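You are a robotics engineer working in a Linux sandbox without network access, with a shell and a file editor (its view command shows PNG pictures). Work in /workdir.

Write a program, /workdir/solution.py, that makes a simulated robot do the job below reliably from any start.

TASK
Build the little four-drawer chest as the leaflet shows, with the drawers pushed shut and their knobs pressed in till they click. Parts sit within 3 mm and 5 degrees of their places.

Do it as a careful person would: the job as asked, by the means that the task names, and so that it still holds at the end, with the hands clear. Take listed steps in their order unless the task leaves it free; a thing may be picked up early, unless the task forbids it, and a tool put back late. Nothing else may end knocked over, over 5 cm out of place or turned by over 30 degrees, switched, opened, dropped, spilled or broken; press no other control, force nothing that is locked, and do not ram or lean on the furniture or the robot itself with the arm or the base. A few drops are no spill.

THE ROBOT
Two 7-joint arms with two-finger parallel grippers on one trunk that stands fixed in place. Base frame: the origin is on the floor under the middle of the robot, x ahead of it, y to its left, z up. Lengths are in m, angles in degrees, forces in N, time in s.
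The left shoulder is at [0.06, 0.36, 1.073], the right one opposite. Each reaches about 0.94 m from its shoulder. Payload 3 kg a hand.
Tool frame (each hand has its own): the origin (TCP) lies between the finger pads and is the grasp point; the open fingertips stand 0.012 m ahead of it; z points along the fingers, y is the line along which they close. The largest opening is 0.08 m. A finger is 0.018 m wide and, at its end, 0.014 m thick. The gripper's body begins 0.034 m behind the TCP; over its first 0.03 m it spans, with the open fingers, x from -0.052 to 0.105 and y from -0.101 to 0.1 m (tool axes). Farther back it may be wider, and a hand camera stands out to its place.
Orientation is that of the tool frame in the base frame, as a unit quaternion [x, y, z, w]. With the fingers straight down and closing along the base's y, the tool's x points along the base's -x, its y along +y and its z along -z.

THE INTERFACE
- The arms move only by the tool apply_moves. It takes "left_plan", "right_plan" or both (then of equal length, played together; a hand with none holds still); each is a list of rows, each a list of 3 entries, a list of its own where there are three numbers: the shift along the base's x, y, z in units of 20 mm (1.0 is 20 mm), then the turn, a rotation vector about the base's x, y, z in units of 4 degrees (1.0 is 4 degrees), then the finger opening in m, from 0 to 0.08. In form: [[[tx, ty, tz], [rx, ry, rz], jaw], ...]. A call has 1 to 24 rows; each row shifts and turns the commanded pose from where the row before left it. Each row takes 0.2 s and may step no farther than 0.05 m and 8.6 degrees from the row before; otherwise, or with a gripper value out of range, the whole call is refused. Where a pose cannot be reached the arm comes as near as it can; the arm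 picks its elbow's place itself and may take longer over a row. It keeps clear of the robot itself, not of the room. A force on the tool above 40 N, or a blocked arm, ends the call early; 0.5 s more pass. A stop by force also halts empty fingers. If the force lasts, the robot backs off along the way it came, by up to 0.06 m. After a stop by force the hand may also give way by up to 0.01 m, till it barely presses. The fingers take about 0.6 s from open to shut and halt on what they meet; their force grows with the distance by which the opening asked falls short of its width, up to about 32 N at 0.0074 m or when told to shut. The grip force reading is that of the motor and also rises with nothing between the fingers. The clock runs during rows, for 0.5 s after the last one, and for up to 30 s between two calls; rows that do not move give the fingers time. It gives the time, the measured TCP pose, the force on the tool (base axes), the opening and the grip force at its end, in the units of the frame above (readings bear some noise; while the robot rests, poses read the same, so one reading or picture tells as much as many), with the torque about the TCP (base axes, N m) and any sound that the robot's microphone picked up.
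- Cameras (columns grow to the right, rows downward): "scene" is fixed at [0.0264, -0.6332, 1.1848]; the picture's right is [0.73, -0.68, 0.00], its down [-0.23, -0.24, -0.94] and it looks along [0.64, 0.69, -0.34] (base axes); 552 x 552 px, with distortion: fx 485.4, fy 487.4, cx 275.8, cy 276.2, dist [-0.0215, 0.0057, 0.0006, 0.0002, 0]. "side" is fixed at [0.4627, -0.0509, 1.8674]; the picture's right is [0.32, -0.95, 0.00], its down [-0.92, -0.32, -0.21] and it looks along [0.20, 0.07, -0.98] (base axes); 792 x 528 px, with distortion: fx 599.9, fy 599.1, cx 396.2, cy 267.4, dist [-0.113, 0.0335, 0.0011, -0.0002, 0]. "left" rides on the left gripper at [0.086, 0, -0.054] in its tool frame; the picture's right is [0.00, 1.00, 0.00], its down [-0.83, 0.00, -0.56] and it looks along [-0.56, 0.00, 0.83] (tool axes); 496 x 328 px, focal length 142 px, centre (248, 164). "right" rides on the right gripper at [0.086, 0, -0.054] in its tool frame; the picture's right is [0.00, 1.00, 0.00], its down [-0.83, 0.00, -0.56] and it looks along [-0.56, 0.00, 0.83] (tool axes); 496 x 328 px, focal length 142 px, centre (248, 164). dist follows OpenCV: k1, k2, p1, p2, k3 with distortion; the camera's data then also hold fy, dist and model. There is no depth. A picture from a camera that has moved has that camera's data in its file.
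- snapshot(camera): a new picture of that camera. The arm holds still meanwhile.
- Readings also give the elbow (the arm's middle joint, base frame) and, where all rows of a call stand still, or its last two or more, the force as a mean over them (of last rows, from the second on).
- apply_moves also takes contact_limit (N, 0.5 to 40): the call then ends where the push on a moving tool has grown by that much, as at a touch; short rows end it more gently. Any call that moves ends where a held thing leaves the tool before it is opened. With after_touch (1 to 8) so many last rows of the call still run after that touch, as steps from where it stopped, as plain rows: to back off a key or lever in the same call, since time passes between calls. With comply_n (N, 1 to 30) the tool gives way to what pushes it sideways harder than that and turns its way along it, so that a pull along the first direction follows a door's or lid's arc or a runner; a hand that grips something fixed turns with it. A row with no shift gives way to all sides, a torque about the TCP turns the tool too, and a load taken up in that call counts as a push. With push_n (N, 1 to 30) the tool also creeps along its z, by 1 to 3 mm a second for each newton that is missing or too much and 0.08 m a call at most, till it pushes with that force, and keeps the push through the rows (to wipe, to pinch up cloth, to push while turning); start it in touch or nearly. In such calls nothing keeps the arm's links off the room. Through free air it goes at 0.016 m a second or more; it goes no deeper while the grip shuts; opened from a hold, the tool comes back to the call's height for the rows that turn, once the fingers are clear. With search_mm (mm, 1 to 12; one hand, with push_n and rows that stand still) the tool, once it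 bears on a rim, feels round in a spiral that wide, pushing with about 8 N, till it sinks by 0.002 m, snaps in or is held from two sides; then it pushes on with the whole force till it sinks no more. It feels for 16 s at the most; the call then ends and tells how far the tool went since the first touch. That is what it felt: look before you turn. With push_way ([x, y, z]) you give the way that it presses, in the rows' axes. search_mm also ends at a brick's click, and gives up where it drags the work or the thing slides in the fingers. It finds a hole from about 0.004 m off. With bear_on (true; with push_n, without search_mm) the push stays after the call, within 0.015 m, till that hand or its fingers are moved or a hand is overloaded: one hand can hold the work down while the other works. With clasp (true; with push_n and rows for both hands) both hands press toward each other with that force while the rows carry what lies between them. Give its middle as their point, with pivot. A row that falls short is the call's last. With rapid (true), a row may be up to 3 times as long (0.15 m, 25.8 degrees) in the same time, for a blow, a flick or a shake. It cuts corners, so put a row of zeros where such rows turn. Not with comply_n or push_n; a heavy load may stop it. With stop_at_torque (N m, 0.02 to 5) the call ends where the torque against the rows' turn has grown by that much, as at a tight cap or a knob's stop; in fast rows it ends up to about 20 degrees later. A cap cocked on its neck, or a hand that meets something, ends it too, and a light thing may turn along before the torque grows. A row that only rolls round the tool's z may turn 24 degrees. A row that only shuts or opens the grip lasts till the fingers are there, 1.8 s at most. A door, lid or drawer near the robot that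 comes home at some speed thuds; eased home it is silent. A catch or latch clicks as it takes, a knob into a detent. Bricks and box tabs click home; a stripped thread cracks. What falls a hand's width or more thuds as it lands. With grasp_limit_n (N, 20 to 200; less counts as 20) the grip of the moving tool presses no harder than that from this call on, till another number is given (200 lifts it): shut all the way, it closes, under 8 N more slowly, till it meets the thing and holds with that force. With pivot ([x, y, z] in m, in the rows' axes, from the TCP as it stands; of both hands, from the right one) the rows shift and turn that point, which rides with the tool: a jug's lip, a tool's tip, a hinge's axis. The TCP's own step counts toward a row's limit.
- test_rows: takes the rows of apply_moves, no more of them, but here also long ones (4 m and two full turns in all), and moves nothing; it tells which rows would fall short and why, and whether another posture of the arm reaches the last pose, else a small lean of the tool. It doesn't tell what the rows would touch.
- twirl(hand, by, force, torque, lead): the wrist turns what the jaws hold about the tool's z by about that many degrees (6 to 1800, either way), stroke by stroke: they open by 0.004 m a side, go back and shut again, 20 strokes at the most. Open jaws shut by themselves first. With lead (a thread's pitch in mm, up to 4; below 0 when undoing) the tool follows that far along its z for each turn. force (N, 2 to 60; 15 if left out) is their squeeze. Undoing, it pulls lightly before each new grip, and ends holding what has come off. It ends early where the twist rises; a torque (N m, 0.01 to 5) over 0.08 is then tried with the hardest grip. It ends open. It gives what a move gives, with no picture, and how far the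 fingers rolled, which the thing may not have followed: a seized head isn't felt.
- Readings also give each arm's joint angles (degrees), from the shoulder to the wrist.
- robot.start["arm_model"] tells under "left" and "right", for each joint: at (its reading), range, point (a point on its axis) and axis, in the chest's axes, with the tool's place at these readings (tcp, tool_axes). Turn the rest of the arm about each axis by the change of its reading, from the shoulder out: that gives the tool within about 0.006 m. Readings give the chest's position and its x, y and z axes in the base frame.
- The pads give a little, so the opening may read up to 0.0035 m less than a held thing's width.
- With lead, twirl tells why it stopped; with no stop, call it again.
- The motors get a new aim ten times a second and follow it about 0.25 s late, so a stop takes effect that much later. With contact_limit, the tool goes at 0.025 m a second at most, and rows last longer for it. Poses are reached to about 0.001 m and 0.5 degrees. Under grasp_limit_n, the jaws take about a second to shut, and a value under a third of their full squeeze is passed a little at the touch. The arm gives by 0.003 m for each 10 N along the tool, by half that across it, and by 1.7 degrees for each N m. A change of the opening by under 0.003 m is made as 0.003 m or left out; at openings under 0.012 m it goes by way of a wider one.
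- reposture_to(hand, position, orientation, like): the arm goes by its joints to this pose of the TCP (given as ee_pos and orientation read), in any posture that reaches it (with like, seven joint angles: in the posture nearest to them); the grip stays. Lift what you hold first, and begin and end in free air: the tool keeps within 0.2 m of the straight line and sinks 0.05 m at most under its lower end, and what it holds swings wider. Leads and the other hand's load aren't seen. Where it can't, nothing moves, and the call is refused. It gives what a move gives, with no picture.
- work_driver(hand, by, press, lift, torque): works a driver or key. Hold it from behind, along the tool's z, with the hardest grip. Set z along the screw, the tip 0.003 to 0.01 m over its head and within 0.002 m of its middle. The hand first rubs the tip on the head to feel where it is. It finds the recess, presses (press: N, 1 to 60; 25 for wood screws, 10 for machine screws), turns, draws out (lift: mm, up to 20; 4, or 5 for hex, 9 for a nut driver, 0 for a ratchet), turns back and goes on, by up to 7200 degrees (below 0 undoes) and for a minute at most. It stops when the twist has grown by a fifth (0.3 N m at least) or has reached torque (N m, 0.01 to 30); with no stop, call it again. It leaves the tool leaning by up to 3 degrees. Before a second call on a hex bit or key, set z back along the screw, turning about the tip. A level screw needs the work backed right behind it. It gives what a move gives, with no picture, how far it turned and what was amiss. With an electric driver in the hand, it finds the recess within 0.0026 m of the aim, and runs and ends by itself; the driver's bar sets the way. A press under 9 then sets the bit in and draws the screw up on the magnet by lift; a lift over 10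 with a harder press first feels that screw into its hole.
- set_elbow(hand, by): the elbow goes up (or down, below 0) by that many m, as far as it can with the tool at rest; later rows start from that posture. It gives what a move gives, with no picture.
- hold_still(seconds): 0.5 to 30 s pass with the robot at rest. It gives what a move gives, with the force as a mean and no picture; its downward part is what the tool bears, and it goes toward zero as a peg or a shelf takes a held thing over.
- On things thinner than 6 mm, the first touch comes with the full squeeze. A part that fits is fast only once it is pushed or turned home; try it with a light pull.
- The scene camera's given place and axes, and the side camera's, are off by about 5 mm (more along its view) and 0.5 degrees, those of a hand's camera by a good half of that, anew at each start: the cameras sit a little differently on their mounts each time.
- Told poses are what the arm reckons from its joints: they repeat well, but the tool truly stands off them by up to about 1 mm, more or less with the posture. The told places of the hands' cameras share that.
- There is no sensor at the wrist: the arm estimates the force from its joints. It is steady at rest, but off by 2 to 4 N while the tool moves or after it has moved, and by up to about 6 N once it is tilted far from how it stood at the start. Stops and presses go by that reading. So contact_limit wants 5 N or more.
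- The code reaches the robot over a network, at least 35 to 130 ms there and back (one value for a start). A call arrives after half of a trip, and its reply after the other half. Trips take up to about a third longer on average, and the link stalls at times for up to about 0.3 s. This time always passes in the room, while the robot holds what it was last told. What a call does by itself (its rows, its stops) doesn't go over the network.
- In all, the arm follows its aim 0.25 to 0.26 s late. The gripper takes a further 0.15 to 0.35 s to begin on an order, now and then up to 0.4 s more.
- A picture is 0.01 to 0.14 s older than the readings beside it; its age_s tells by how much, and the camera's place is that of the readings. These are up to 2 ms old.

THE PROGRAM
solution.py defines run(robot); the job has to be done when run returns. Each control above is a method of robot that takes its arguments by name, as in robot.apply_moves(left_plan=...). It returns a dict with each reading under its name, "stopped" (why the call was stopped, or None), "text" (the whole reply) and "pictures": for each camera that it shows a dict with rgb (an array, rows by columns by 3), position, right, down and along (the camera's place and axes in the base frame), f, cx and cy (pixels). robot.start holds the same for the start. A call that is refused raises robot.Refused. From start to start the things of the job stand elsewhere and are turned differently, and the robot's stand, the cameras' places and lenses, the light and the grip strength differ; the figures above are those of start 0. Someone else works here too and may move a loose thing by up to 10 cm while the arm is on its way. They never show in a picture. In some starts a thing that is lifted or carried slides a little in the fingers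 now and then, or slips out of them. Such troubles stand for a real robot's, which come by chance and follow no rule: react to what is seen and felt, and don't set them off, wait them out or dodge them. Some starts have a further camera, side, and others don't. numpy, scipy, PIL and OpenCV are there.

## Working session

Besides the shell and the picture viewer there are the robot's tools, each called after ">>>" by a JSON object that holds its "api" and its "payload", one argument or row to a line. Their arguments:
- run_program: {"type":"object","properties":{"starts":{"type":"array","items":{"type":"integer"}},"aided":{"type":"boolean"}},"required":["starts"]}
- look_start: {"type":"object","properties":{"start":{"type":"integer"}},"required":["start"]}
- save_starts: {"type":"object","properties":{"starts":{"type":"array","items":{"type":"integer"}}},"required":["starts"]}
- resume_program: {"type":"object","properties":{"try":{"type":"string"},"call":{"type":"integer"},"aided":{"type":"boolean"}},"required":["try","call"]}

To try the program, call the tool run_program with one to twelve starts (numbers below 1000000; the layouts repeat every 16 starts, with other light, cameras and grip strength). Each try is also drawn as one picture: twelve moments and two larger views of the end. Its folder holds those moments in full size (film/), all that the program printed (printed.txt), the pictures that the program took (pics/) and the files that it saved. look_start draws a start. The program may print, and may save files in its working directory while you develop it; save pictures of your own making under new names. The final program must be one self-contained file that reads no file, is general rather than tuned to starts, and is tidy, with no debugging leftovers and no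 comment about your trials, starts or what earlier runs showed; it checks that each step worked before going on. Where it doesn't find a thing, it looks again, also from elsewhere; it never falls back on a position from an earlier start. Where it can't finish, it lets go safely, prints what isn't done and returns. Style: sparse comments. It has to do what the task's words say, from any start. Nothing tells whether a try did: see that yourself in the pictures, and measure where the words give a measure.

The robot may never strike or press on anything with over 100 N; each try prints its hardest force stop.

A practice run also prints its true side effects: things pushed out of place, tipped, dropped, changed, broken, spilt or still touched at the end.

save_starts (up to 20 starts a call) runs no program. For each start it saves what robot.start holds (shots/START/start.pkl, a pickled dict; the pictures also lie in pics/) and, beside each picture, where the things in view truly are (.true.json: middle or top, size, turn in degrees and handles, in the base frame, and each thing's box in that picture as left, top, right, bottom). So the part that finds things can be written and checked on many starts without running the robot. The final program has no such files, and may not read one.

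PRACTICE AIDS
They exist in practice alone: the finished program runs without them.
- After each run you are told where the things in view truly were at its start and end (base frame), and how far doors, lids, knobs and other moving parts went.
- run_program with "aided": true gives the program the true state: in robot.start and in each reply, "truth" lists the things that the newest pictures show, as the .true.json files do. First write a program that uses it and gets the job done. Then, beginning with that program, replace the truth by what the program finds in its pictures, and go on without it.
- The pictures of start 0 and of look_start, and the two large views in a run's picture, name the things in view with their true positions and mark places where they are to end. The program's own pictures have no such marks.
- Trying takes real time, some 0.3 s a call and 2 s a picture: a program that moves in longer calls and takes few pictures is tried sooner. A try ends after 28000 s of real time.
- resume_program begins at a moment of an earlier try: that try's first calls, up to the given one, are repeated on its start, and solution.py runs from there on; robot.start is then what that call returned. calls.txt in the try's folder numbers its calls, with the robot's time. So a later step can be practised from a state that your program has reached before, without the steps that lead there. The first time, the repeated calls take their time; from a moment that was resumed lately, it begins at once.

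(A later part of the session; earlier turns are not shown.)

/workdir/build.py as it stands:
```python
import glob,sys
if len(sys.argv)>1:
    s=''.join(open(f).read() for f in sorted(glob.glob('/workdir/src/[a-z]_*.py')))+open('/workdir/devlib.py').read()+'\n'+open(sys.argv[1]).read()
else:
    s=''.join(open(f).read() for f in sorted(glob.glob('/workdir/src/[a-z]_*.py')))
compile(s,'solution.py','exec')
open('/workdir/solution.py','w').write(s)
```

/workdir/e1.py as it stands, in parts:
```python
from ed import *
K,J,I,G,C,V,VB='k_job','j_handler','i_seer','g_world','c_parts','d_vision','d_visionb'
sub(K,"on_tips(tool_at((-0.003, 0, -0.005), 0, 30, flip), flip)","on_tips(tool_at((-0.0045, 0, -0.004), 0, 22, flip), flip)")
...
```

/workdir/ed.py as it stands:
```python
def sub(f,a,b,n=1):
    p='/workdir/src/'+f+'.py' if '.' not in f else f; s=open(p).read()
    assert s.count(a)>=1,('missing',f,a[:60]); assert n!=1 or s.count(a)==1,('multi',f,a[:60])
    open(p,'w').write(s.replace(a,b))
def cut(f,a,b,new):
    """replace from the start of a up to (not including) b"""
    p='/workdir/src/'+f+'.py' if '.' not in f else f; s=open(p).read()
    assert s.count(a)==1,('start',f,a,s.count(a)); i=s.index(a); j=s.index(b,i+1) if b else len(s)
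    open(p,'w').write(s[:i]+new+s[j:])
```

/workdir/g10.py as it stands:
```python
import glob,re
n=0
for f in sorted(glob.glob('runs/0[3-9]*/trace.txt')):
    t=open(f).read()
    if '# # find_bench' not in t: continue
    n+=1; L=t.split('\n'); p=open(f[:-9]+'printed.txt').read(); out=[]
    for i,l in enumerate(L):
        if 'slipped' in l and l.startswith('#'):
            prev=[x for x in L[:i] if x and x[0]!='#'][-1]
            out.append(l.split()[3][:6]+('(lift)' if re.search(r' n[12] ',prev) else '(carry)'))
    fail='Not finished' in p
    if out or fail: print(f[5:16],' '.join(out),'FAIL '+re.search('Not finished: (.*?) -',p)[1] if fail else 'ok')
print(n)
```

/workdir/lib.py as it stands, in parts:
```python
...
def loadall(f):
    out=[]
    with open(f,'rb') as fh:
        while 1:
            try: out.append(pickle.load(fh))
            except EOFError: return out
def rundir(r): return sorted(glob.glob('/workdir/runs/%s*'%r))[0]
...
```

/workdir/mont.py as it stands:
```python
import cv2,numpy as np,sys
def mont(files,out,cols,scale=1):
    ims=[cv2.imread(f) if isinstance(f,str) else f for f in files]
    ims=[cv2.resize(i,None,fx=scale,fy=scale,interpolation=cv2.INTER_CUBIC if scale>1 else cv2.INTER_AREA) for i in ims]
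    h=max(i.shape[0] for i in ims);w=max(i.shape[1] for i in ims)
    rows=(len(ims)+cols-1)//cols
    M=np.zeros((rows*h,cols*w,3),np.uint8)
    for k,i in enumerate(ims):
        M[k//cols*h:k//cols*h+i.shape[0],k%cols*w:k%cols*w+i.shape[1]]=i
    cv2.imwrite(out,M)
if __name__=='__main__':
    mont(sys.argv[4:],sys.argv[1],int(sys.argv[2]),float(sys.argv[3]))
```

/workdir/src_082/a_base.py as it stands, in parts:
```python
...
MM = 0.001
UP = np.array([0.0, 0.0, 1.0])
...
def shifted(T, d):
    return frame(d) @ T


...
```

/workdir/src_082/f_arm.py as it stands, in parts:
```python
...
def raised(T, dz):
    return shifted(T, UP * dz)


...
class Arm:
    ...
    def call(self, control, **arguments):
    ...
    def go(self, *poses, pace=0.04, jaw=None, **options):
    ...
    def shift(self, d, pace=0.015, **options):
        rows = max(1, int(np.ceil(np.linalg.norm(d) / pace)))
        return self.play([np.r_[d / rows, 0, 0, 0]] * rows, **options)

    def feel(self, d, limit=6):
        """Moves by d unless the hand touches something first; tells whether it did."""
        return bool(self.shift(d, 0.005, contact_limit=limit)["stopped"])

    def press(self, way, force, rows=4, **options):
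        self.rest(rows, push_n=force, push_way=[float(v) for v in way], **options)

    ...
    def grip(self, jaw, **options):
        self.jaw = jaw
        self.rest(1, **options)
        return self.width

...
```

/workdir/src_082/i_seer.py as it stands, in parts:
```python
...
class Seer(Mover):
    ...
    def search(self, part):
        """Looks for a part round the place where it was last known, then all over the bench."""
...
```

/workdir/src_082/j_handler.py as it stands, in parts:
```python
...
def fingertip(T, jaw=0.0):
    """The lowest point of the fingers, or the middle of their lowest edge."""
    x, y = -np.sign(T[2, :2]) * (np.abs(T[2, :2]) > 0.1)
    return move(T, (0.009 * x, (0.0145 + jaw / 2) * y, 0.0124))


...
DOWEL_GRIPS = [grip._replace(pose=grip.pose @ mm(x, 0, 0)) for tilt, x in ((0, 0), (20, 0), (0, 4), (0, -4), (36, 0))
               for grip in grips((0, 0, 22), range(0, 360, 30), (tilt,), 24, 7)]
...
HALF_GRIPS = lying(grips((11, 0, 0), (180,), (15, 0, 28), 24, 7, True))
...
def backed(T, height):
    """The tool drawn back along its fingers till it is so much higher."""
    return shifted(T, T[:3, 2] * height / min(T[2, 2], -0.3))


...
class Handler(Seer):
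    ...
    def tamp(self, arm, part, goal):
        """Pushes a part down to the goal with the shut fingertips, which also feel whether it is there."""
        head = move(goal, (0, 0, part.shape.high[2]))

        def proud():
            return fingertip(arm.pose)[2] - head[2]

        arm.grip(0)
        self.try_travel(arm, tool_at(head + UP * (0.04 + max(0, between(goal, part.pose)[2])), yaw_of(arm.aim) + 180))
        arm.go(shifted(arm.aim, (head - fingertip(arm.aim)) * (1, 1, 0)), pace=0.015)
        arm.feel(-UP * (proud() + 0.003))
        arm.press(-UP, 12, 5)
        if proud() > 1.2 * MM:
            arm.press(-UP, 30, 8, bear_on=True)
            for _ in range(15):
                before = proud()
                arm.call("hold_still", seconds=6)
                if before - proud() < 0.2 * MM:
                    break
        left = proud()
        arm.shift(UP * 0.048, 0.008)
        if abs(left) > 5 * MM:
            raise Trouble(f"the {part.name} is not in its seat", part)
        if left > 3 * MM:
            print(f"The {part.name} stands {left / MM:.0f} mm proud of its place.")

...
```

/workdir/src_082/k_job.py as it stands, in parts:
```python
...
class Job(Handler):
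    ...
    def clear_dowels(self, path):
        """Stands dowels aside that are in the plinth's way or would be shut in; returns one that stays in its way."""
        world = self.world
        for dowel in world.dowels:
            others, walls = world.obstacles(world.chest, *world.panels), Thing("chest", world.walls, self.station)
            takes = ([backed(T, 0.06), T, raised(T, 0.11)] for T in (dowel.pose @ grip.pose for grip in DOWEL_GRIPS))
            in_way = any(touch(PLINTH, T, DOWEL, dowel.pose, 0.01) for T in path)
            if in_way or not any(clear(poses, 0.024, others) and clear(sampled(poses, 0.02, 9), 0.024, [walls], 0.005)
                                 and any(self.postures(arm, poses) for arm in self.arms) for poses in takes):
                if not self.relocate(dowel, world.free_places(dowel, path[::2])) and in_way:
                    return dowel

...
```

```bash
cd /workdir && cat > n4.py <<'EOF'
from lib import *
import sys
for e in loadall(rundir(sys.argv[1])+'/events.pkl'):
    if float(sys.argv[2])<e['t']<float(sys.argv[3]) and e['truth']:
        print(round(e['t']),e['n'],[(t['name'][:7],np.round(np.array(t['centre'])*1e3).astype(int).tolist(),t.get('tilt'),t.get('foot_top_z')) for t in e['truth'] if t['name'] in('chest top','dowel','left side panel','right side panel')])
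EOF
python3 n4.py 082_start104 715 830 | cut -c1-330 | uniq; grep -A3 "^745.5" runs/082_start104/trace.txt | cut -c1-420; awk '$2>740 && $2<800 && /snapshot/' runs/082_start104/calls.txt | cut -c1-60
```

```text
717 93 [('left si', [732, 127, 806], 0, [0.754, 0.858]), ('right s', [730, -2, 806], 0, [0.754, 0.858]), ('dowel', [727, -4, 859], 3, [0.844, 0.874]), ('dowel', [729, 129, 859], 2, [0.844, 0.874]), ('chest t', [843, 350, 768], 0, [0.749, 0.787])]
730 94 [('left si', [732, 127, 806], 0, [0.754, 0.858]), ('right s', [730, -2, 806], 0, [0.754, 0.858]), ('dowel', [727, -4, 859], 3, [0.844, 0.874]), ('dowel', [729, 129, 859], 2, [0.844, 0.874]), ('chest t', [843, 350, 768], 0, [0.749, 0.787])]
732 95 [('left si', [732, 127, 806], 0, [0.754, 0.858]), ('right s', [730, -2, 806], 0, [0.754, 0.858]), ('dowel', [727, -4, 859], 3, [0.844, 0.874]), ('dowel', [729, 129, 859], 2, [0.844, 0.874]), ('chest t', [843, 350, 768], 0, [0.749, 0.787])]
743 96 [('left si', [732, 127, 806], 0, [0.754, 0.858]), ('right s', [730, -2, 806], 0, [0.754, 0.858]), ('dowel', [727, -4, 859], 3, [0.844, 0.874]), ('dowel', [729, 129, 859], 2, [0.844, 0.874]), ('chest t', [728, 63, 910], 0, [0.891, 0.93])]
744 97 [('left si', [732, 127, 806], 0, [0.754, 0.858]), ('right s', [730, -2, 806], 0, [0.754, 0.858]), ('dowel', [727, -4, 859], 3, [0.844, 0.874]), ('dowel', [729, 129, 859], 2, [0.844, 0.874]), ('chest t', [728, 63, 903], 0, [0.883, 0.922])]
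797 101 [('left si', [733, 127, 806], 0, [0.754, 0.858]), ('right s', [730, -2, 806], 0, [0.754, 0.858]), ('dowel', [728, -5, 859], 3, [0.844, 0.874]), ('dowel', [731, 130, 859], 5, [0.844, 0.874]), ('chest t', [730, 62, 877], 0, [0.858, 0.896])]
798 102 [('left si', [733, 127, 806], 0, [0.754, 0.858]), ('right s', [730, -2, 806], 0, [0.754, 0.858]), ('dowel', [728, -5, 859], 3, [0.844, 0.874]), ('dowel', [731, 130, 859], 5, [0.844, 0.874]), ('chest t', [730, 62, 877], 0, [0.858, 0.896])]
805 103 [('left si', [733, 126, 806], 0, [0.754, 0.858]), ('right s', [730, -1, 806], 0, [0.754, 0.858]), ('dowel', [727, -4, 859], 3, [0.844, 0.874]), ('dowel', [730, 129, 859], 5, [0.844, 0.874]), ('chest t', [728, 63, 910], 1, [0.89, 0.929])]
807 104 [('left si', [733, 126, 806], 0, [0.754, 0.858]), ('right s', [730, -1, 806], 0, [0.754, 0.858]), ('dowel', [727, -4, 859], 3, [0.844, 0.874]), ('dowel', [730, 129, 859], 5, [0.844, 0.874]), ('chest t', [728, 63, 901], 1, [0.88, 0.921])]
808 105 [('left si', [733, 126, 806], 0, [0.754, 0.858]), ('right s', [730, -1, 806], 0, [0.754, 0.858]), ('dowel', [727, -4, 859], 3, [0.844, 0.874]), ('dowel', [730, 129, 859], 5, [0.844, 0.874]), ('chest t', [728, 64, 902], 1, [0.881, 0.923])]
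809 106 [('left si', [733, 126, 806], 0, [0.754, 0.858]), ('right s', [730, -1, 806], 0, [0.754, 0.858]), ('dowel', [727, -4, 859], 3, [0.844, 0.874]), ('dowel', [730, 129, 859], 5, [0.844, 0.874]), ('chest t', [728, 64, 901], 1, [0.88, 0.921])]
826 107 [('left si', [732, 127, 806], 0, [0.754, 0.858]), ('right s', [730, -2, 806], 0, [0.754, 0.858]), ('dowel', [727, -5, 859], 3, [0.844, 0.874]), ('dowel', [730, 129, 859], 5, [0.844, 0.874]), ('chest t', [729, 62, 877], 0, [0.858, 0.896])]
745.5 l apply n2 {'contact_limit': 6} [728.1  63.2 910.1] r[-179.8   -0.3  -91.1] F[-0.5 -0.2  1.2] w0.0139  @e[30, 22, 125] q[34, 43, -13, 80, 11, 58, 107] M[0.01, -0.22, -0.04]
746.9 l apply n5 {'contact_limit': 6} [728.2  62.3 902.6] r[-179.7    0.2  -91.1] F[ 0.2 -1.4 -0.9] w0.0139 stopped in row 4 (left hand): the force on the tool changed by as much as was asked; the commanded pose now lies on the row's line, as far along as the tool got @e[30, 22, 125] q[34, 44, -13, 80, 11, 57, 108] M[-0.12, 0.08, -0.11]
748.1 l apply n4 {'contact_limit': 12} [728.2  62.1 902.5] r[-179.6    0.1  -91. ] F[ 0.2 -0.4  1.7] w0.0139 stopped in row 3 (left hand): the force on the tool changed by as much as was asked; the commanded pose now lies on the row's line, as far along as the tool got @e[30, 22, 125] q[34, 44, -13, 80, 11, 57, 108] M[-0.16, -0.13, -0.18]
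749.3 l apply n3 {'push_n': 12, 'push_way': [-0.0, -0.0, -1.0]} [728.1  62.5 902.5] r[-179.7    0.   -91. ] F[-0.7 -1.4  8.6] w0.0139  @e[30, 22, 125] q[34, 44, -13, 80, 11, 57, 108] M[0.25, -0.17, -0.03]
522 743.2 s snapshot
524 744.3 s snapshot
545 776.6 s snapshot
550 779.9 s snapshot
555 783.4 s snapshot
561 796.8 s snapshot
563 798.0 s snapshot
```

```bash
cd /workdir && cat > n5.py <<'EOF'
import glob,re,sys
for d in sorted(glob.glob('runs/*')):
    if d[5:8] not in sys.argv[1:]: continue
    try: txt=open(d+'/trace.txt').read()
    except OSError: continue
    for sec in txt.split('# # ')[1:]:
        if not sec.startswith('fit_dowel'): continue
        L=sec.split('\n'); i=max(k for k,l in enumerate(L) if l.startswith('# held')); out=[]
        for l in L[i+1:]:
            m=re.match(r"[\d.]+ . (\w+) n\d+ (\{.*\})? ?\[([^\]]*)\]",l)
            if m and (m[2] or m[1]=='hold_'):
                o=m[2] or ''; z=float(m[3].split()[2]); w=float(re.search(r' w([\d.]+)',l)[1])
                k='S' if 'search' in o else 'p'+re.search(r"push_n': (\d+)",o)[1] if 'push_n' in o else 'c' if o else ''
                out.append('%s%.1f'%(k and k+':',z-(866 if w>0.003 else 886.4)))
        print(d[5:].replace('start',''),' '.join(out))
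EOF
python3 n5.py 075 082 | cut -c1-210
```

```text
075_101 c:16.1 c:9.3 p12:7.2 c:7.3 p12:5.7 p30:4.5 c:-0.7 c:-1.0 c:-1.0
075_101 c:17.1 c:11.4 p12:8.9 S:5.5 c:5.4 p12:5.1 p30:0.0 c:-0.9 c:-1.0
075_93 c:18.1 c:7.2 c:0.4 p12:0.2
075_93 c:17.7 c:14.7 p12:14.9 S:7.5 c:7.1 p12:6.3 p30:4.8 c:3.9 c:2.4 c:-0.3 c:-0.3
075_95 c:18.5 c:7.2 c:1.0 p12:0.9
075_95 c:18.0 c:7.7 c:0.9 p12:0.9
075_96 c:16.5 c:12.3 p12:9.5 S:6.5 c:7.0 p12:6.6 p30:4.6 c:1.9 c:-0.4 c:-0.4
075_96 c:16.6 c:12.4 p12:12.2 S:9.2 p15:9.1 c:7.3 p12:6.9 p30:4.6 c:3.9 c:2.5 c:-0.6 c:-0.6
075_97 c:15.9 c:12.8 p12:12.5 S:6.3 c:7.1 p12:6.6 p30:-0.4 c:-0.5
075_97 c:17.3 c:9.7 p12:8.4 c:8.5 p12:8.1 p30:6.5 c:4.7 c:0.3 c:-0.4 c:-0.4
075_98 c:15.1 c:12.8 p12:12.9 S:4.4 c:-0.3 p12:-0.4 p30:-0.6 c:-0.6
075_98 c:15.6 c:12.4 p12:12.4 S:4.5 c:0.0 p12:-0.4
075_99 c:16.4 c:5.3 c:-0.2 p12:-0.2
075_99 c:17.0 c:10.4 p12:9.4 S:5.6 c:5.9 p12:5.8 p30:-0.6 c:-0.6
082_102 c:15.7 c:8.2 p12:6.8 c:7.8 p12:7.3 p30:3.7 c:-1.1 c:-1.1
082_102 c:16.4 c:10.4 p12:7.3 c:7.6 p12:7.2 p30:5.1 c:3.1 c:-1.1 c:-1.2
082_103 c:16.5 c:12.1 p12:11.0 S:4.7 c:0.3 p12:0.0
082_103 c:17.1 c:10.5 p12:8.7 c:8.9 p12:8.4 p30:6.7 c:4.1 c:1.8 c:-0.1 c:-0.1
082_104 c:18.0 c:12.5 p12:10.9 S:6.9 c:6.6 p12:6.3 p30:5.1 c:3.8 c:2.5 c:0.8 c:-0.1 c:-0.1
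082_104 c:14.8 c:9.3 p12:7.1 S:4.0 c:6.9 p12:6.6 p30:4.9 c:-0.7 c:-0.7
082_105 c:13.9 c:10.4 p12:9.7 S:3.1 c:5.1 p12:4.7 p30:-2.0 c:-2.0
082_105 c:15.9 c:9.5 p12:7.9 c:8.6 p12:7.1 p30:-0.3 c:-0.4
082_106 c:14.8 c:10.2 p12:4.0 c:0.9 p12:0.5 p30:-0.7 c:-0.4
082_106 c:16.2 c:10.4 p12:4.1 c:-0.2 p12:-0.3
082_107 c:15.8 c:11.3 p12:4.2 c:-0.4 p12:-0.7
082_107 c:17.8 c:13.1 p12:12.8 S:4.0 c:-0.5 p12:-0.7
082_108 c:17.4 c:6.8 c:-0.1 p12:-0.2
082_108 c:17.1 c:13.7 p12:13.9 S:7.3 c:7.2 p12:6.7 p30:-0.4 c:-0.4
082_109 c:18.5 c:10.9 p12:9.4 c:7.8 p12:6.2 p30:4.5 c:-0.3 c:-0.3
082_109 c:16.3 c:5.2 c:-0.2 p12:-0.4
```

```bash
cd /workdir && sed -n 40,198p src/f_arm.py
```

```text
class Arm:
    def __init__(self, robot, hand, state, bench):
        self.robot, self.hand, self.state, self.bench = robot, hand, state, bench
        chest = frame(state["chest position"], np.array(state["chest axes"]).T)
        self.chain = Chain(state["arm_model"][hand], chest)
        self.eye = Eye(hand)
        self.jaw = OPEN
        self.other = self.held = self.grip_used = None
        self.clicks = 0
        self.aim = self.pose

    def reading(self, name):
        return np.array(self.state[f"{self.hand}_{name}"])

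    @property
    def pose(self):
        return frame(self.reading("ee_pos"), Rotation.from_quat(self.reading("orientation")).as_matrix())

    @property
    def force(self):
        return self.reading("wrist_force")

    @property
    def width(self):
        return float(self.reading("gripper_width"))

    @property
    def joints(self):
        return np.radians(self.reading("joint angles"))

    def call(self, control, **arguments):
        try:
            reply = getattr(self.robot, control)(**arguments)
        except self.robot.Refused as refusal:
            self.aim = self.pose
            raise Trouble(f"the robot refused a move: {refusal}")
        self.state.update(reply)
        off, angle = apart(self.aim, self.pose)
        if reply["stopped"] or "push_n" in arguments or off > 1.3 * MM or angle > 0.7:
            self.aim = self.pose
        self.clicks += bool(re.search("heard:.*(snap|click)", reply["text"]))
        if self.held and ("left the tool" in (reply["stopped"] or "") or self.width < 2 * MM):
            part, self.held = self.held, None
            part.pose, part.hand = self.pose @ part.pose, None
            raise Trouble(f"the {part.name} slipped out of the fingers", part)
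        return reply

    def row(self, step):
        return [[float(v) / 0.02 for v in step[:3]], [float(v) / 4 for v in np.degrees(step[3:])], float(self.jaw)]

    def leeway(self, q):
        """For postures (n, 7): how far the arm is from the walls."""
        y = move(inv(self.bench.pose), self.chain.forward(q)[2][:, 2:])[..., 1]
        return np.minimum(y - NICHE[0], NICHE[1] - y).min(1)

    def safe_rows(self, steps):
        """How many of the steps can be played without the elbow drifting to a wall."""
        q, T, doubt = self.joints[None], self.aim, 0
        for count, step in enumerate(steps):
            if step.any():
                T, before = nudged(T, step), self.leeway(q)[0]
                q = self.chain.solve(T, q, 3)[0]
                drift = 0.1 if self.chain.margin(q)[0] > 12 else 0.6
                doubt += drift * np.linalg.norm(step * (1, 1, 1, 0.25, 0.25, 0.25))
                if self.leeway(q)[0] < min(doubt, before - 0.5 * MM):
                    return count
        return len(steps)

    def play(self, steps, **options):
        steps, start = steps or [np.zeros(6)], self.aim
        while steps:
            count = self.safe_rows(steps[:24])
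            if count < min(3, len(steps)):
                self.call("set_elbow", hand=self.hand, by=0.25)
                count = self.safe_rows(steps[:24])
            if not count:
                raise Trouble(f"the {self.hand} elbow is too near the wall")
            rows, steps = steps[:count], steps[count:]
            self.aim = functools.reduce(nudged, rows, self.aim)
            reply = self.call("apply_moves", **{self.hand + "_plan": [self.row(step) for step in rows]}, **options)
            if reply["stopped"]:
                break
        if apart(start, self.aim)[0] > 0.03:
            self.aim = nudged(self.aim, between(self.aim, self.pose) / 2)
        return reply

    def steps(self, poses, pace):
        """Eased steps through the poses, each at most pace long."""
        steps, here = [], self.aim
        for T in poses:
            d, here = between(here, T), T
            size = max(np.linalg.norm(d[:3]) / pace, np.degrees(np.linalg.norm(d[3:])) / 8)
            if size < 1e-3 and len(poses) > 1:
                continue
            share = np.ones(max(1, int(np.ceil(size))))
            if len(share) > 1:
                share = np.r_[0.35, share[1:], 0.65, 0.25]
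            steps += [d * s for s in share / share.sum()] + [np.zeros(6)] * int(size > 1)
        return steps

    def go(self, *poses, pace=0.04, jaw=None, **options):
        if jaw is not None:
            self.jaw = jaw
        for way in (poses, poses[-1:]):
            reply = self.play(self.steps(way, pace), **options)
            off, angle = apart(self.pose, poses[-1])
            if reply["stopped"] or off > 0.01 or off < 1.3 * MM and angle < 0.7:
                break
        return reply

    def shift(self, d, pace=0.015, **options):
        rows = max(1, int(np.ceil(np.linalg.norm(d) / pace)))
        return self.play([np.r_[d / rows, 0, 0, 0]] * rows, **options)

    def feel(self, d, limit=6):
        """Moves by d unless the hand touches something first; tells whether it did."""
        return bool(self.shift(d, 0.005, contact_limit=limit)["stopped"])

    def press(self, way, force, rows=4, **options):
        self.rest(rows, push_n=force, push_way=[float(v) for v in way], **options)

    def rest(self, rows=2, **options):
        return self.play([np.zeros(6)] * rows, **options)

    def grip(self, jaw, **options):
        self.jaw = jaw
        self.rest(1, **options)
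        return self.width

    def look(self):
        picture = self.robot.snapshot(camera=self.hand)["pictures"][self.hand]
        return View(picture, self.eye, self.width, self.other.pose)

    def raise_elbow(self):
        """Brings the elbow back up if it has drifted to one side."""
        if self.chain.swing(self.chain.forward(self.joints[None])[2])[0] > 0.09:
            self.call("set_elbow", hand=self.hand, by=0.25)

    def can_follow(self, *poses):
        chain = (self.aim,) + poses
        length = sum(apart(A, B)[0] for A, B in zip(chain, poses))
        chain = sampled(chain, max(length / (23 - len(poses)), 0.012), 180) + [chain[-1]]
        rows = [self.row(between(A, B)) for A, B in zip(chain, chain[1:])]
        try:
            return "fall short" not in self.robot.test_rows(**{self.hand + "_plan": rows})["text"]
        except self.robot.Refused:
            return False

    def reposture(self, T, like):
        return self.call("reposture_to", hand=self.hand, position=T[:3, 3].tolist(),
                         orientation=Rotation.from_matrix(T[:3, :3]).as_quat().tolist(), like=np.degrees(like).tolist())


def make_arms(robot, bench):
    state = dict(robot.start)
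    left, right = (Arm(robot, hand, state, bench) for hand in HANDS)
    left.other, right.other = right, left
    return left, right
```

```bash
cd /workdir && python3 tv.py 082_start108 881 1165 | cut -c1-150 | head -60; for r in $(grep -L xxxx runs/082*/trace.txt runs/075*/trace.txt); do awk '/^# # fit_top/{f=1;next} /^# # /{f=0} f&&/contact_limit|push_n/{n++; if(n>1){match($0,/\} \[[^]]*\]/); s=substr($0,RSTART+3,RLENGTH-4); k=split(s,a," "); printf "%s%.1f ",($0~/push_n/?"p":"c"),a[k]}} END{print FILENAME}' $r; done
```

```text
# # fit_knob
#S v113 knob m0.87 [656.1 -364.9 758.1] r[-90.3] T[-0.1 -0.1 -0.1]
#S v114 knob m0.91 [656 -365.6 757.9] r[-89.9] T[0 0.6 0.1]
900.7 r n5 {cl: 6} [656.1 -364.9 766.8] r[180 0.2 -90.4] F[-1 -0.5 2.4] w385 
#H v115 knob m0.63 off [0.6 1.1 -0.9] r[0] T[-0.6 1.1 0]
908.0 r n1 [654.3 -219 785.6] r[-179.9 0.2 -90] F[0.2 0.4 -1.7] w249 
909.8 r n6 {cl: 5} [655.7 -219 766.6] r[180 0.2 -90] F[-1.2 1.3 -0.1] w249 TOUCH6
#S v116 knob m0.84 [655 -219.1 758.1] r[-89.8] T[-1 0.1 -0.1]
#S v117 plinth m0.61 [680.3 -41.2 739.6] r[-91.4] T[-0.3 0.2 0.4]
930.0 l n6 [722.8 -41.3 892] r[179.8 -0.1 27.5] F[0.7 1.3 0.2] w000 
931.4 l n3 {cl: 6} [722.5 -41.5 884.3] r[179.9 0 27.5] F[-0.5 0.4 0.3] w000 TOUCH3
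932.8 l n4 {p: 26, bear_on: True} [723.3 -42.3 884.5] r[179.6 -0.1 27.5] F[-5.7 2.8 24.3] w000 
934.2 r set_e n0 {hand: right, by: 0.25} [408.5 -360.1 1090.3] r[-179.7 -0 -179.9] F[0.2 -0.9 0.7] w378 right hand out of reach, approached as far as 
#S v118 knob m0.81 [654.6 -219.2 758.1] r[-89.8] T[-0.6 0.2 -0.1]
#S v119 knob m0.86 [654.1 -219.5 758] r[-89.6] T[-0.1 0.5 -0]
954.6 r n5 {cl: 6} [654.6 -219.9 766.3] r[-179.7 -0 -89.7] F[-1.3 -1.4 2.8] w378 
#H v120 knob m0.54 off [-0.3 1 -0.2] r[0] T[-0.3 0.2 -0.2]
961.4 r n1 [655.1 -292.4 784.5] r[179.9 0.2 -90.2] F[-0.4 0.2 1.1] w251 
963.2 r n6 {cl: 5} [654.4 -292.6 766.2] r[-179.8 -0.2 -90.2] F[-1.5 0.2 1.1] w249 TOUCH6
#S v121 knob m0.86 [654.6 -292.8 758] r[-90.2] T[-0.6 0.8 -0]
#S v122 plinth m0.57 [680.2 -41.8 739.7] r[-91.3] T[-0.2 0.8 0.3]
983.0 l n6 [722.6 -41.7 892.2] r[179.9 -0.1 28.9] F[-0.1 0.4 1.2] w000 
984.4 l n3 {cl: 6} [722.7 -42 884.1] r[180 -0.1 28.9] F[-0.1 0.7 0.7] w000 TOUCH3
985.8 l n4 {p: 26, bear_on: True} [723.5 -43 884.3] r[179.7 -0.2 28.9] F[-6 3.6 24.3] w000 
988.0 r n3 [409.7 -358.8 1060.2] r[-179.9 -0.1 -179.9] F[-0.8 0.1 1.5] w378 
991.0 r repos n0 {hand: right} [595.6 -325.8 1060.5] r[180 -47.1 0] F[-0.9 -3.1 -0.1] w378 
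#S v123 knob m0.91 [653.8 -290 758] r[-89.9] T[0.2 -2 -0]
#S v124 knob m0.79 [653.9 -291 758] r[-89.7] T[0.1 -1 -0]
998.4 r n6 {cl: 6} [643 -291.4 769.1] r[-179.8 -46.9 -0.1] F[0 -2.4 0.2] w299 
#H v125 knob m0.57 off [-0 -5.3 0.5] r[-0] T[7.3 -0.5 0.6]
#S v125 plinth m0.63 [680.8 -41.6 739.9] r[-91.7] T[0.2 0.6 0.1]
#H v126 knob m0.46 off [-0 -5.7 0.5] r[-0] T[7.1 -0.9 0.5]
#S v126 plinth m0.61 [680.6 -41.6 740.2] r[-91.6] T[0.4 0.6 -0.2]
#H v127 knob m0.45 off [-0 -5.5 0.5] r[-0] T[6.6 -1.1 -0.1]
#S v127 plinth m0.68 [681.1 -41.2 740.2] r[-91.6] T[-0.1 -0.8 -0.2]
1015.1 r n6 {cl: 6} [611.2 -5.5 845.4] r[179.9 -46.9 -1.6] F[0.4 -2 1] w165 
1016.7 r n3 {cl: 6} [615.6 -5.4 845.7] r[-179.9 -47 -1.7] F[-1.2 -1.6 -0.1] w165 heard: snap | TOUCH3
# # fit_knob
#S v128 knob m0.82 [655.9 -438.2 758.1] r[-89.9] T[0.1 0.2 -0.1]
#S v129 knob m0.90 [656.1 -437.3 758.2] r[-89.7] T[-0.1 -0.7 -0.2]
1041.1 r n5 {cl: 6} [656.4 -438 765.8] r[179.7 0.2 -90] F[1 -1 1.6] w385 
#H v130 knob m0.64 off [-0.8 -0.1 0.3] r[-0] T[0.3 0.4 0.1]
1049.0 r n1 [656.1 -220.7 784] r[-179.9 -0.2 -90] F[-1.4 -2.7 0.5] w251 
1050.8 r n6 {cl: 5} [656.4 -220 765.8] r[-179.9 -0.2 -90] F[-1.3 -0.8 1.1] w251 TOUCH6
#S v131 knob m0.87 [656 -218.8 758.1] r[-89.9] T[0 -0.2 -0.1]
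#S v132 plinth m0.61 [681.7 -42.5 740.4] r[-91.7] T[0.3 0.5 -0.4]
1071.6 l n6 [722.8 -41.4 892.9] r[-179.8 -0.1 28.8] F[0.2 0.3 0.7] w000 
1073.0 l n3 {cl: 6} [723 -42.1 884.5] r[180 -0.1 28.8] F[0.4 0.7 -0.2] w000 TOUCH3
1074.4 l n4 {p: 26, bear_on: True} [723.4 -42.8 884.4] r[179.7 -0.2 28.7] F[-5 4.3 24] w000 
#S v133 knob m0.88 [655.5 -219.3 758.1] r[-90] T[0.5 0.3 -0.1]
#S v134 knob m0.83 [655.7 -218.6 758.2] r[-89.9] T[0.3 -0.4 -0.2]
1094.6 r n5 {cl: 6} [655.6 -218.1 766.4] r[179.9 0.1 -90.2] F[-0.8 -0.5 1.4] w381 
#H v135 knob m0.81 off [0.4 -0.2 -0.2] r[0] T[0.1 -0.2 0.3]
1101.4 r n1 [655.5 -292 784.3] r[180 0.2 -90.1] F[0.3 1.4 0.3] w251 
1103.2 r n6 {cl: 5} [656.7 -292.1 766.3] r[180 0.2 -90.1] F[-1.3 1.1 1.5] w251 TOUCH6
#S v136 knob m0.84 [656.3 -292.9 758] r[-89.8] T[0.7 -0.1 -0]
#S v137 plinth m0.61 [682 -43 740.4] r[-91.8] T[0 1 -0.4]
1123.8 l n6 [723.7 -43.3 893.1] r[-179.9 -0 28.4] F[0.2 0.4 -0.2] w000 
1125.2 l n3 {cl: 6} [724 -44.1 884.2] r[-179.9 -0 28.4] F[0.1 -0.1 -1.8] w000 TOUCH3
1126.6 l n4 {p: 26, bear_on: True} [724.9 -44.6 884.2] r[179.7 -0.1 28.4] F[-5.4 1.8 24.1] w000 
c908.4 c889.8 p889.5 runs/082_start102/trace.txt
c909.4 c890.9 p890.7 runs/082_start103/trace.txt
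c910.1 c902.6 c902.5 p902.5 c918.9 p918.6 p917.9 c892.9 c910.4 c908.9 p908.6 c911.3 c909.1 p909.1 c912.0 c893.3 p893.1 runs/082_start104/trace.txt
c909.1 c904.3 p902.3 c898.5 p898.4 c908.5 p908.3 runs/082_start105/trace.txt
c909.3 c889.1 p889.0 runs/082_start106/trace.txt
c908.6 c889.1 p889.1 runs/082_start107/trace.txt
c782.0 c910.6 c891.4 p891.3 runs/082_start108/trace.txt
c910.0 c907.2 p907.0 c909.9 c907.0 p906.8 c910.5 c891.1 p891.1 runs/082_start109/trace.txt
c910.2 c891.3 p891.3 runs/075_start101/trace.txt
c909.9 c906.9 p906.2 c909.4 c906.8 p906.5 c909.1 c890.9 p890.8 runs/075_start93/trace.txt
runs/075_start94/trace.txt
c910.9 c892.3 p892.3 runs/075_start95/trace.txt
c910.4 c907.4 p907.3 c910.2 c907.5 p907.4 c909.4 c891.4 p891.4 runs/075_start96/trace.txt
c908.0 c890.1 p890.1 runs/075_start97/trace.txt
c908.4 c889.4 p889.5 runs/075_start98/trace.txt
c909.5 c890.7 p890.7 runs/075_start99/trace.txt
```

```bash
cd /workdir && export OMP_NUM_THREADS=1 && cat > /tmp/e.py <<'EOF'
import sys; sys.path.insert(0,'/workdir')
from ed import *
cut('j_handler','''        arm.go(shifted(arm.aim, (head - fingertip''','''        if abs(left) > 5 * MM:''','''        for _ in range(3):  # what has jammed may come free when the push is off
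            arm.go(shifted(arm.aim, (head - fingertip(arm.aim)) * (1, 1, 0)), pace=0.015)
            arm.feel(-UP * (proud() + 0.003))
            arm.press(-UP, 12, 5)
            if proud() > 1.2 * MM:
                arm.press(-UP, 30, 8, bear_on=True)
                for _ in range(15):
                    before = proud()
                    arm.call("hold_still", seconds=6)
                    if before - proud() < 0.2 * MM:
                        break
            left = proud()
            arm.shift(UP * 0.048, 0.008)
            if left < 2 * MM:
                break
''')
EOF
python3 /tmp/e.py; python3 tv.py 082_start104 67 340 | grep -v "^#[SH]" | cut -c1-150 | head -40; python3 n4.py 082_start104 67 340 | sed "s/('left si.*0\]), ('dowel'/('dowel'/; s/('chest t.*//" | cut -c1-200 | head -20
```

```text
# # bring_plinth
113.6 l n1 [692.2 69.4 786.9] r[179.9 0.2 -179.8] F[-0.6 -1.4 0.8] w244 
115.1 l n5 {cl: 6} [692.2 69.4 762.3] r[179.9 0.1 -179.8] F[-0.5 0 2.7] w244 
122.6 l n1 [624.6 -103.6 780.1] r[179.9 0.2 -179.8] F[0.1 1.3 0.1] w078 
124.5 l n6 {cl: 5} [624.7 -103.9 762.3] r[179.9 0.2 -179.8] F[0.1 0.4 1.6] w078 TOUCH6
144.1 l n1 [770.6 176.4 794.7] r[179.8 -0.2 90] F[-0.7 -0.3 1] w238 
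145.5 l n4 {cl: 6} [770.5 176.4 779.4] r[179.8 -0.2 90] F[-1.4 -0.5 1.7] w238 
# TROUBLE the dowel slipped out of the fingers
207.8 r n1 [666.7 -98.5 772.8] r[179.9 0.2 -89] F[0.8 0.9 1.8] w232 
209.0 r n3 {cl: 6} [666.5 -98.5 762.7] r[179.9 0.2 -89.5] F[1.2 0.9 2.8] w232 
216.7 r n1 [729.3 -225.9 780.8] r[179.8 0.1 -141.8] F[1.1 -1.3 0] w067 
218.4 r n6 {cl: 5} [729.5 -226.9 762.4] r[179.8 0.1 -141.7] F[0.1 -0.6 2.1] w067 TOUCH6
239.1 l n1 [812.8 109.5 781.6] r[179.7 21.9 81.8] F[0.7 0.7 1.4] w299 
240.4 l n3 {cl: 6} [813.4 109.8 772.9] r[179.9 21.9 82] F[-1.2 1.1 1.7] w299 TOUCH3
241.7 l n3 {p: 8} [813.6 109.7 772.8] r[179.8 22 82] F[-5.4 2.4 8.8] w299 
243.7 l n7 {p: 8} [785 117.8 772.6] r[179.9 22.3 83.9] F[3.5 -1.7 8.7] w293 
268.5 r n1 [728.2 -227 773.6] r[-180 0.1 -141.6] F[1.7 0.4 2.8] w226 
269.7 r n3 {cl: 6} [728.3 -226.8 763.4] r[-180 0.1 -141.6] F[2.4 -0.4 3.5] w226 
275.4 r n1 [729.1 -227.1 781.4] r[-180 0.1 -141.6] F[0.6 0.6 0.8] w067 
277.2 r n6 {cl: 5} [729.3 -226.7 763.4] r[-180 0.1 -141.6] F[0.5 -0.3 2.4] w067 TOUCH6
295.4 l n1 [794.9 48.9 780.3] r[-179.9 22 85] F[-0.2 -0.1 1.7] w551 
296.8 l n3 {cl: 6} [795.2 49.4 772.9] r[179.8 22 84.9] F[-0.5 -1.1 2.3] w551 TOUCH3
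298.0 l n3 {p: 8} [795.3 49.3 772.8] r[179.9 22.1 85] F[-3 1.4 8.7] w551 
301.8 l n16 {p: 8} [726.9 64.5 772.7] r[179.6 22.2 88.7] F[1.2 0.3 7.2] w548 
326.2 r n1 [729.1 -226.4 773.2] r[-179.8 0.2 -141.2] F[2.8 0.3 1.7] w226 
327.4 r n3 {cl: 6} [729 -226.4 763.3] r[-179.8 0.2 -141.2] F[2.9 0.6 2.8] w226 
333.1 r n1 [728.7 -227 780.9] r[-179.8 0.2 -141.6] F[2.7 -0.6 -0.3] w067 
334.9 r n6 {cl: 5} [728.5 -227.2 763.1] r[-179.8 0.2 -141.7] F[1.9 -1.1 0.7] w067 TOUCH6
# # fit_panel
113 17 [('left si', [666, 411, 801], 0, [0.749, 0.853]), ('right s', [673, 287, 801], 0, [0.749, 0.853]), ('dowel', [771, 176, 764], 0, [0.749, 0.779]), ('dowel', [691, 69, 755], 0, [0.74, 0.77]), 
122 18 [('left si', [666, 411, 801], 0, [0.749, 0.853]), ('right s', [673, 287, 801], 0, [0.749, 0.853]), ('dowel', [771, 176, 764], 0, [0.749, 0.779]), ('dowel', [624, -104, 773], 0, [0.758, 0.788]),
128 19 [('left si', [666, 411, 801], 0, [0.749, 0.853]), ('right s', [673, 287, 801], 0, [0.749, 0.853]), ('dowel', [771, 176, 764], 0, [0.749, 0.779]), ('dowel', [624, -104, 755], 0, [0.74, 0.77]), 
143 22 [('left si', [666, 411, 801], 0, [0.749, 0.853]), ('right s', [673, 287, 801], 0, [0.749, 0.853]), ('dowel', [771, 176, 764], 0, [0.749, 0.779]), ('dowel', [624, -104, 755], 0, [0.74, 0.77]), 
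207 32 [('left si', [666, 411, 801], 0, [0.749, 0.853]), ('right s', [673, 287, 801], 0, [0.749, 0.853]), ('dowel', [667, -98, 753], 90, [0.747, 0.759]), ('dowel', [624, -104, 755], 0, [0.74, 0.77]), 
216 33 [('left si', [666, 411, 801], 0, [0.749, 0.853]), ('right s', [673, 287, 801], 0, [0.749, 0.853]), ('dowel', [730, -226, 771], 90, [0.766, 0.777]), ('dowel', [624, -104, 755], 0, [0.74, 0.77]),
222 34 [('left si', [666, 411, 801], 0, [0.749, 0.853]), ('right s', [673, 287, 801], 0, [0.749, 0.853]), ('dowel', [729, -227, 753], 90, [0.747, 0.758]), ('dowel', [624, -104, 755], 0, [0.74, 0.77]),
236 35 [('left si', [666, 411, 801], 0, [0.749, 0.853]), ('right s', [673, 287, 801], 0, [0.749, 0.853]), ('dowel', [729, -227, 753], 90, [0.747, 0.758]), ('dowel', [624, -104, 755], 0, [0.74, 0.77]),
238 36 [('left si', [666, 411, 801], 0, [0.749, 0.853]), ('right s', [673, 287, 801], 0, [0.749, 0.853]), ('dowel', [729, -227, 753], 90, [0.747, 0.758]), ('dowel', [624, -104, 755], 0, [0.74, 0.77]),
245 37 [('left si', [666, 411, 801], 0, [0.749, 0.853]), ('right s', [673, 287, 801], 0, [0.749, 0.853]), ('dowel', [729, -227, 753], 90, [0.747, 0.758]), ('dowel', [624, -104, 755], 0, [0.74, 0.77]),
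268 40 [('left si', [666, 411, 801], 0, [0.749, 0.853]), ('right s', [673, 287, 801], 0, [0.749, 0.853]), ('dowel', [729, -227, 753], 90, [0.747, 0.758]), ('dowel', [624, -104, 755], 0, [0.74, 0.77]),
274 41 [('left si', [666, 411, 801], 0, [0.749, 0.853]), ('right s', [673, 287, 801], 0, [0.749, 0.853]), ('dowel', [730, -227, 771], 90, [0.765, 0.776]), ('dowel', [624, -104, 755], 0, [0.74, 0.77]),
280 42 [('left si', [666, 411, 801], 0, [0.749, 0.853]), ('right s', [673, 287, 801], 0, [0.749, 0.853]), ('dowel', [730, -227, 753], 90, [0.747, 0.758]), ('dowel', [624, -104, 755], 0, [0.74, 0.77]),
292 43 [('left si', [666, 411, 801], 0, [0.749, 0.853]), ('right s', [673, 287, 801], 0, [0.749, 0.853]), ('dowel', [730, -227, 753], 90, [0.747, 0.758]), ('dowel', [624, -104, 755], 0, [0.74, 0.77]),
294 44 [('left si', [666, 411, 801], 0, [0.749, 0.853]), ('right s', [673, 287, 801], 0, [0.749, 0.853]), ('dowel', [730, -227, 753], 90, [0.747, 0.758]), ('dowel', [624, -104, 755], 0, [0.74, 0.77]),
303 45 [('left si', [666, 411, 801], 0, [0.749, 0.853]), ('right s', [673, 287, 801], 0, [0.749, 0.853]), ('dowel', [730, -227, 753], 90, [0.747, 0.758]), ('dowel', [624, -104, 755], 0, [0.74, 0.77]),
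325 48 [('left si', [666, 411, 801], 0, [0.749, 0.853]), ('right s', [673, 287, 801], 0, [0.749, 0.853]), ('dowel', [730, -227, 753], 90, [0.747, 0.758]), ('dowel', [624, -104, 755], 0, [0.74, 0.77]),
332 49 [('left si', [666, 411, 801], 0, [0.749, 0.853]), ('right s', [673, 287, 801], 0, [0.749, 0.853]), ('dowel', [729, -227, 771], 90, [0.765, 0.776]), ('dowel', [624, -104, 755], 0, [0.74, 0.77]),
338 50 [('left si', [666, 411, 801], 0, [0.749, 0.853]), ('right s', [673, 287, 801], 0, [0.749, 0.853]), ('dowel', [729, -227, 753], 90, [0.747, 0.758]), ('dowel', [624, -104, 755], 0, [0.74, 0.77]),
```

```bash
cd /workdir; python3 - <<'EOF'
import sys; sys.path.insert(0,'/workdir')
from ed import *
sub('k_job','''            takes = ([backed(T, 0.06), T, raised(T, 0.11)] for T in (dowel.pose @ grip.pose for grip in DOWEL_GRIPS))
''','''            tools = (dowel.pose @ grip.pose for grip in DOWEL_GRIPS + HALF_GRIPS)
            takes = ([backed(T, 0.06), T, raised(T, 0.11)] for T in tools)
''')
EOF
for r in 104 105 103 108; do grep -B5 -m1 "slipped" runs/082_start$r/trace.txt | sed 's/@e.*//' | cut -c1-230; done; python3 g10.py 2>&1 | tail -25 | cut -c1-200
```

```text
144.1 l apply n1  [770.6 176.4 794.7] r[179.8  -0.2  90. ] F[-0.7 -0.3  1. ] w0.0238  
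145.5 l apply n4 {'contact_limit': 6} [770.5 176.4 779.4] r[179.8  -0.2  90. ] F[-1.4 -0.5  1.7] w0.0238  
146.7 l apply n1  [770.6 176.4 779.6] r[179.8  -0.2  90. ] F[-1.  -0.6  1.9] w0.0070  
147.6 l apply n2  [770.6 176.4 779.6] r[179.8  -0.2  90. ] F[-1.2 -0.7  2.3] w0.0070  
149.2 l apply n5  [770.6 176.5 791.2] r[179.8  -0.2  90. ] F[-0.3  0.1 -1.5] w0.0070  
# TROUBLE the dowel slipped out of the fingers
108.2 r apply n1  [696.5  24.4 785.8] r[180.    0.1 179.9] F[ 0.1 -0.4  1.5] w0.0245  
109.8 r apply n5 {'contact_limit': 6} [696.1  24.6 761.1] r[180.    0.  179.8] F[ 0.1 -0.4  1.4] w0.0245  
110.9 r apply n1  [696.2  24.7 761.3] r[-180.     0.   179.9] F[ 0.  -0.3  1.6] w0.0080  
111.9 r apply n2  [696.2  24.7 761.3] r[-180.     0.   179.9] F[ 0.1 -0.3  1.6] w0.0080  
113.5 r apply n5  [696.   24.5 773.3] r[-180.     0.   179.9] F[ 0.  -0.2 -0.9] w0.0080  
# TROUBLE the dowel slipped out of the fingers
742.0 r apply n5  [ 762.2 -192.7  814.8] r[-179.6  -46.8    0.2] F[-1.4  0.9  0. ] w0.0586  
# sight v94 drawer m0.90 [ 831.5 -192.2  748.6] r[ -0.    0.  -89.7] TRUE[ 0.5 -1.8  0.7]
744.4 r apply n8 {'contact_limit': 6} [ 789.  -192.1  789.8] r[-179.5  -46.8    0.3] F[-1.2  0.2  0.5] w0.0586  
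745.9 r apply n1  [ 788.5 -192.8  790.4] r[-179.8  -46.9    0.4] F[ 0.3 -0.4  1.3] w0.0535  
746.8 r apply n2  [ 788.4 -192.6  790.4] r[-179.9  -46.9    0.6] F[ 0.4 -0.9  1.5] w0.0535  
# TROUBLE the drawer slipped out of the fingers
# sight v65 top m0.58 [830.6 246.3 749.2] r[ 0.   0.  11.3] TRUE[-0.6  0.7 -0.2]
454.2 l apply n6 {'contact_limit': 6} [830.3 246.6 782.1] r[179.9   0.1  11.5] F[ 0.6  0.6 -1. ] w0.0400  
455.6 l apply n1  [830.3 246.7 782.1] r[179.9   0.1  11.4] F[ 0.6  0.7 -0.9] w0.0139  
456.5 l apply n2  [830.3 246.7 782.1] r[179.9   0.1  11.4] F[ 0.8  0.7 -0.8] w0.0139  
458.1 l apply n5  [830.1 246.5 794.1] r[179.9   0.1  11.5] F[-0.2 -0.4 -2.3] w0.0139  
# TROUBLE the top slipped out of the fingers
046_start57  FAIL the knob is not where it was
047_start12  FAIL the fingers met something on their way to the back panel
048_start14 middle(carry) ok
048_start7/  FAIL the dowel was not found
049_start10 middle(carry) ok
049_start7/ middle(carry) ok
051_start66 top(carry) ok
051_start67  FAIL the dowel was not found
051_start68  FAIL the dowel was not found
051_start69  FAIL the dowel was not found
051_start70  FAIL no way to take a drawer
060_start68  FAIL no way to take a dowel
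060_start69 drawer(lift) ok
060_start73 drawer(carry) ok
061_start68 left(carry) FAIL no way to fit the left side panel
061_start75 top(carry) drawer(lift) ok
063_start87  FAIL the knob does not click in
067_start92 right(carry) FAIL the right hand did not get to its place
075_start93 left(carry) dowel(carry) ok
075_start94 middle(carry) FAIL no way to fit the middle panel
082_start10 drawer(lift) ok
082_start10 dowel(carry) ok
082_start10 dowel(carry) ok
082_start10 top(carry) ok
87
```

```bash
cd /workdir && export OMP_NUM_THREADS=1; python3 build.py; awk 'length>120' solution.py; (python3 mock.py 10 > /tmp/a.txt & python3 mock.py 7 > /tmp/b.txt; wait); cat /tmp/a.txt /tmp/b.txt | cut -c1-300; cp solution.py solution_083.py.txt; cp -r src src_083; python3 build.py x0.py
```

```text
== 10 station(135 21 0) 0.2s L:dowe down stroke(24) L:left L:righ L:midd L:back L:dowe L:dowe down L:dowe L:top hold(0 42 t0) R:draw R:draw R:draw R:draw down hold(0 42 t0) R:draw R:knob R:knob R:knob R:knob* | sim 682 real 25
== 7 station(135 22 0) 0.3s L:dowe down stroke(11) L:left L:righ L:midd L:back L:dowe L:dowe L:top hold(-0 42 t0) R:draw* R:draw R:draw R:draw down hold(-0 42 t0) R:draw R:knob R:knob R:knob R:knob* | sim 661 real 25
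```

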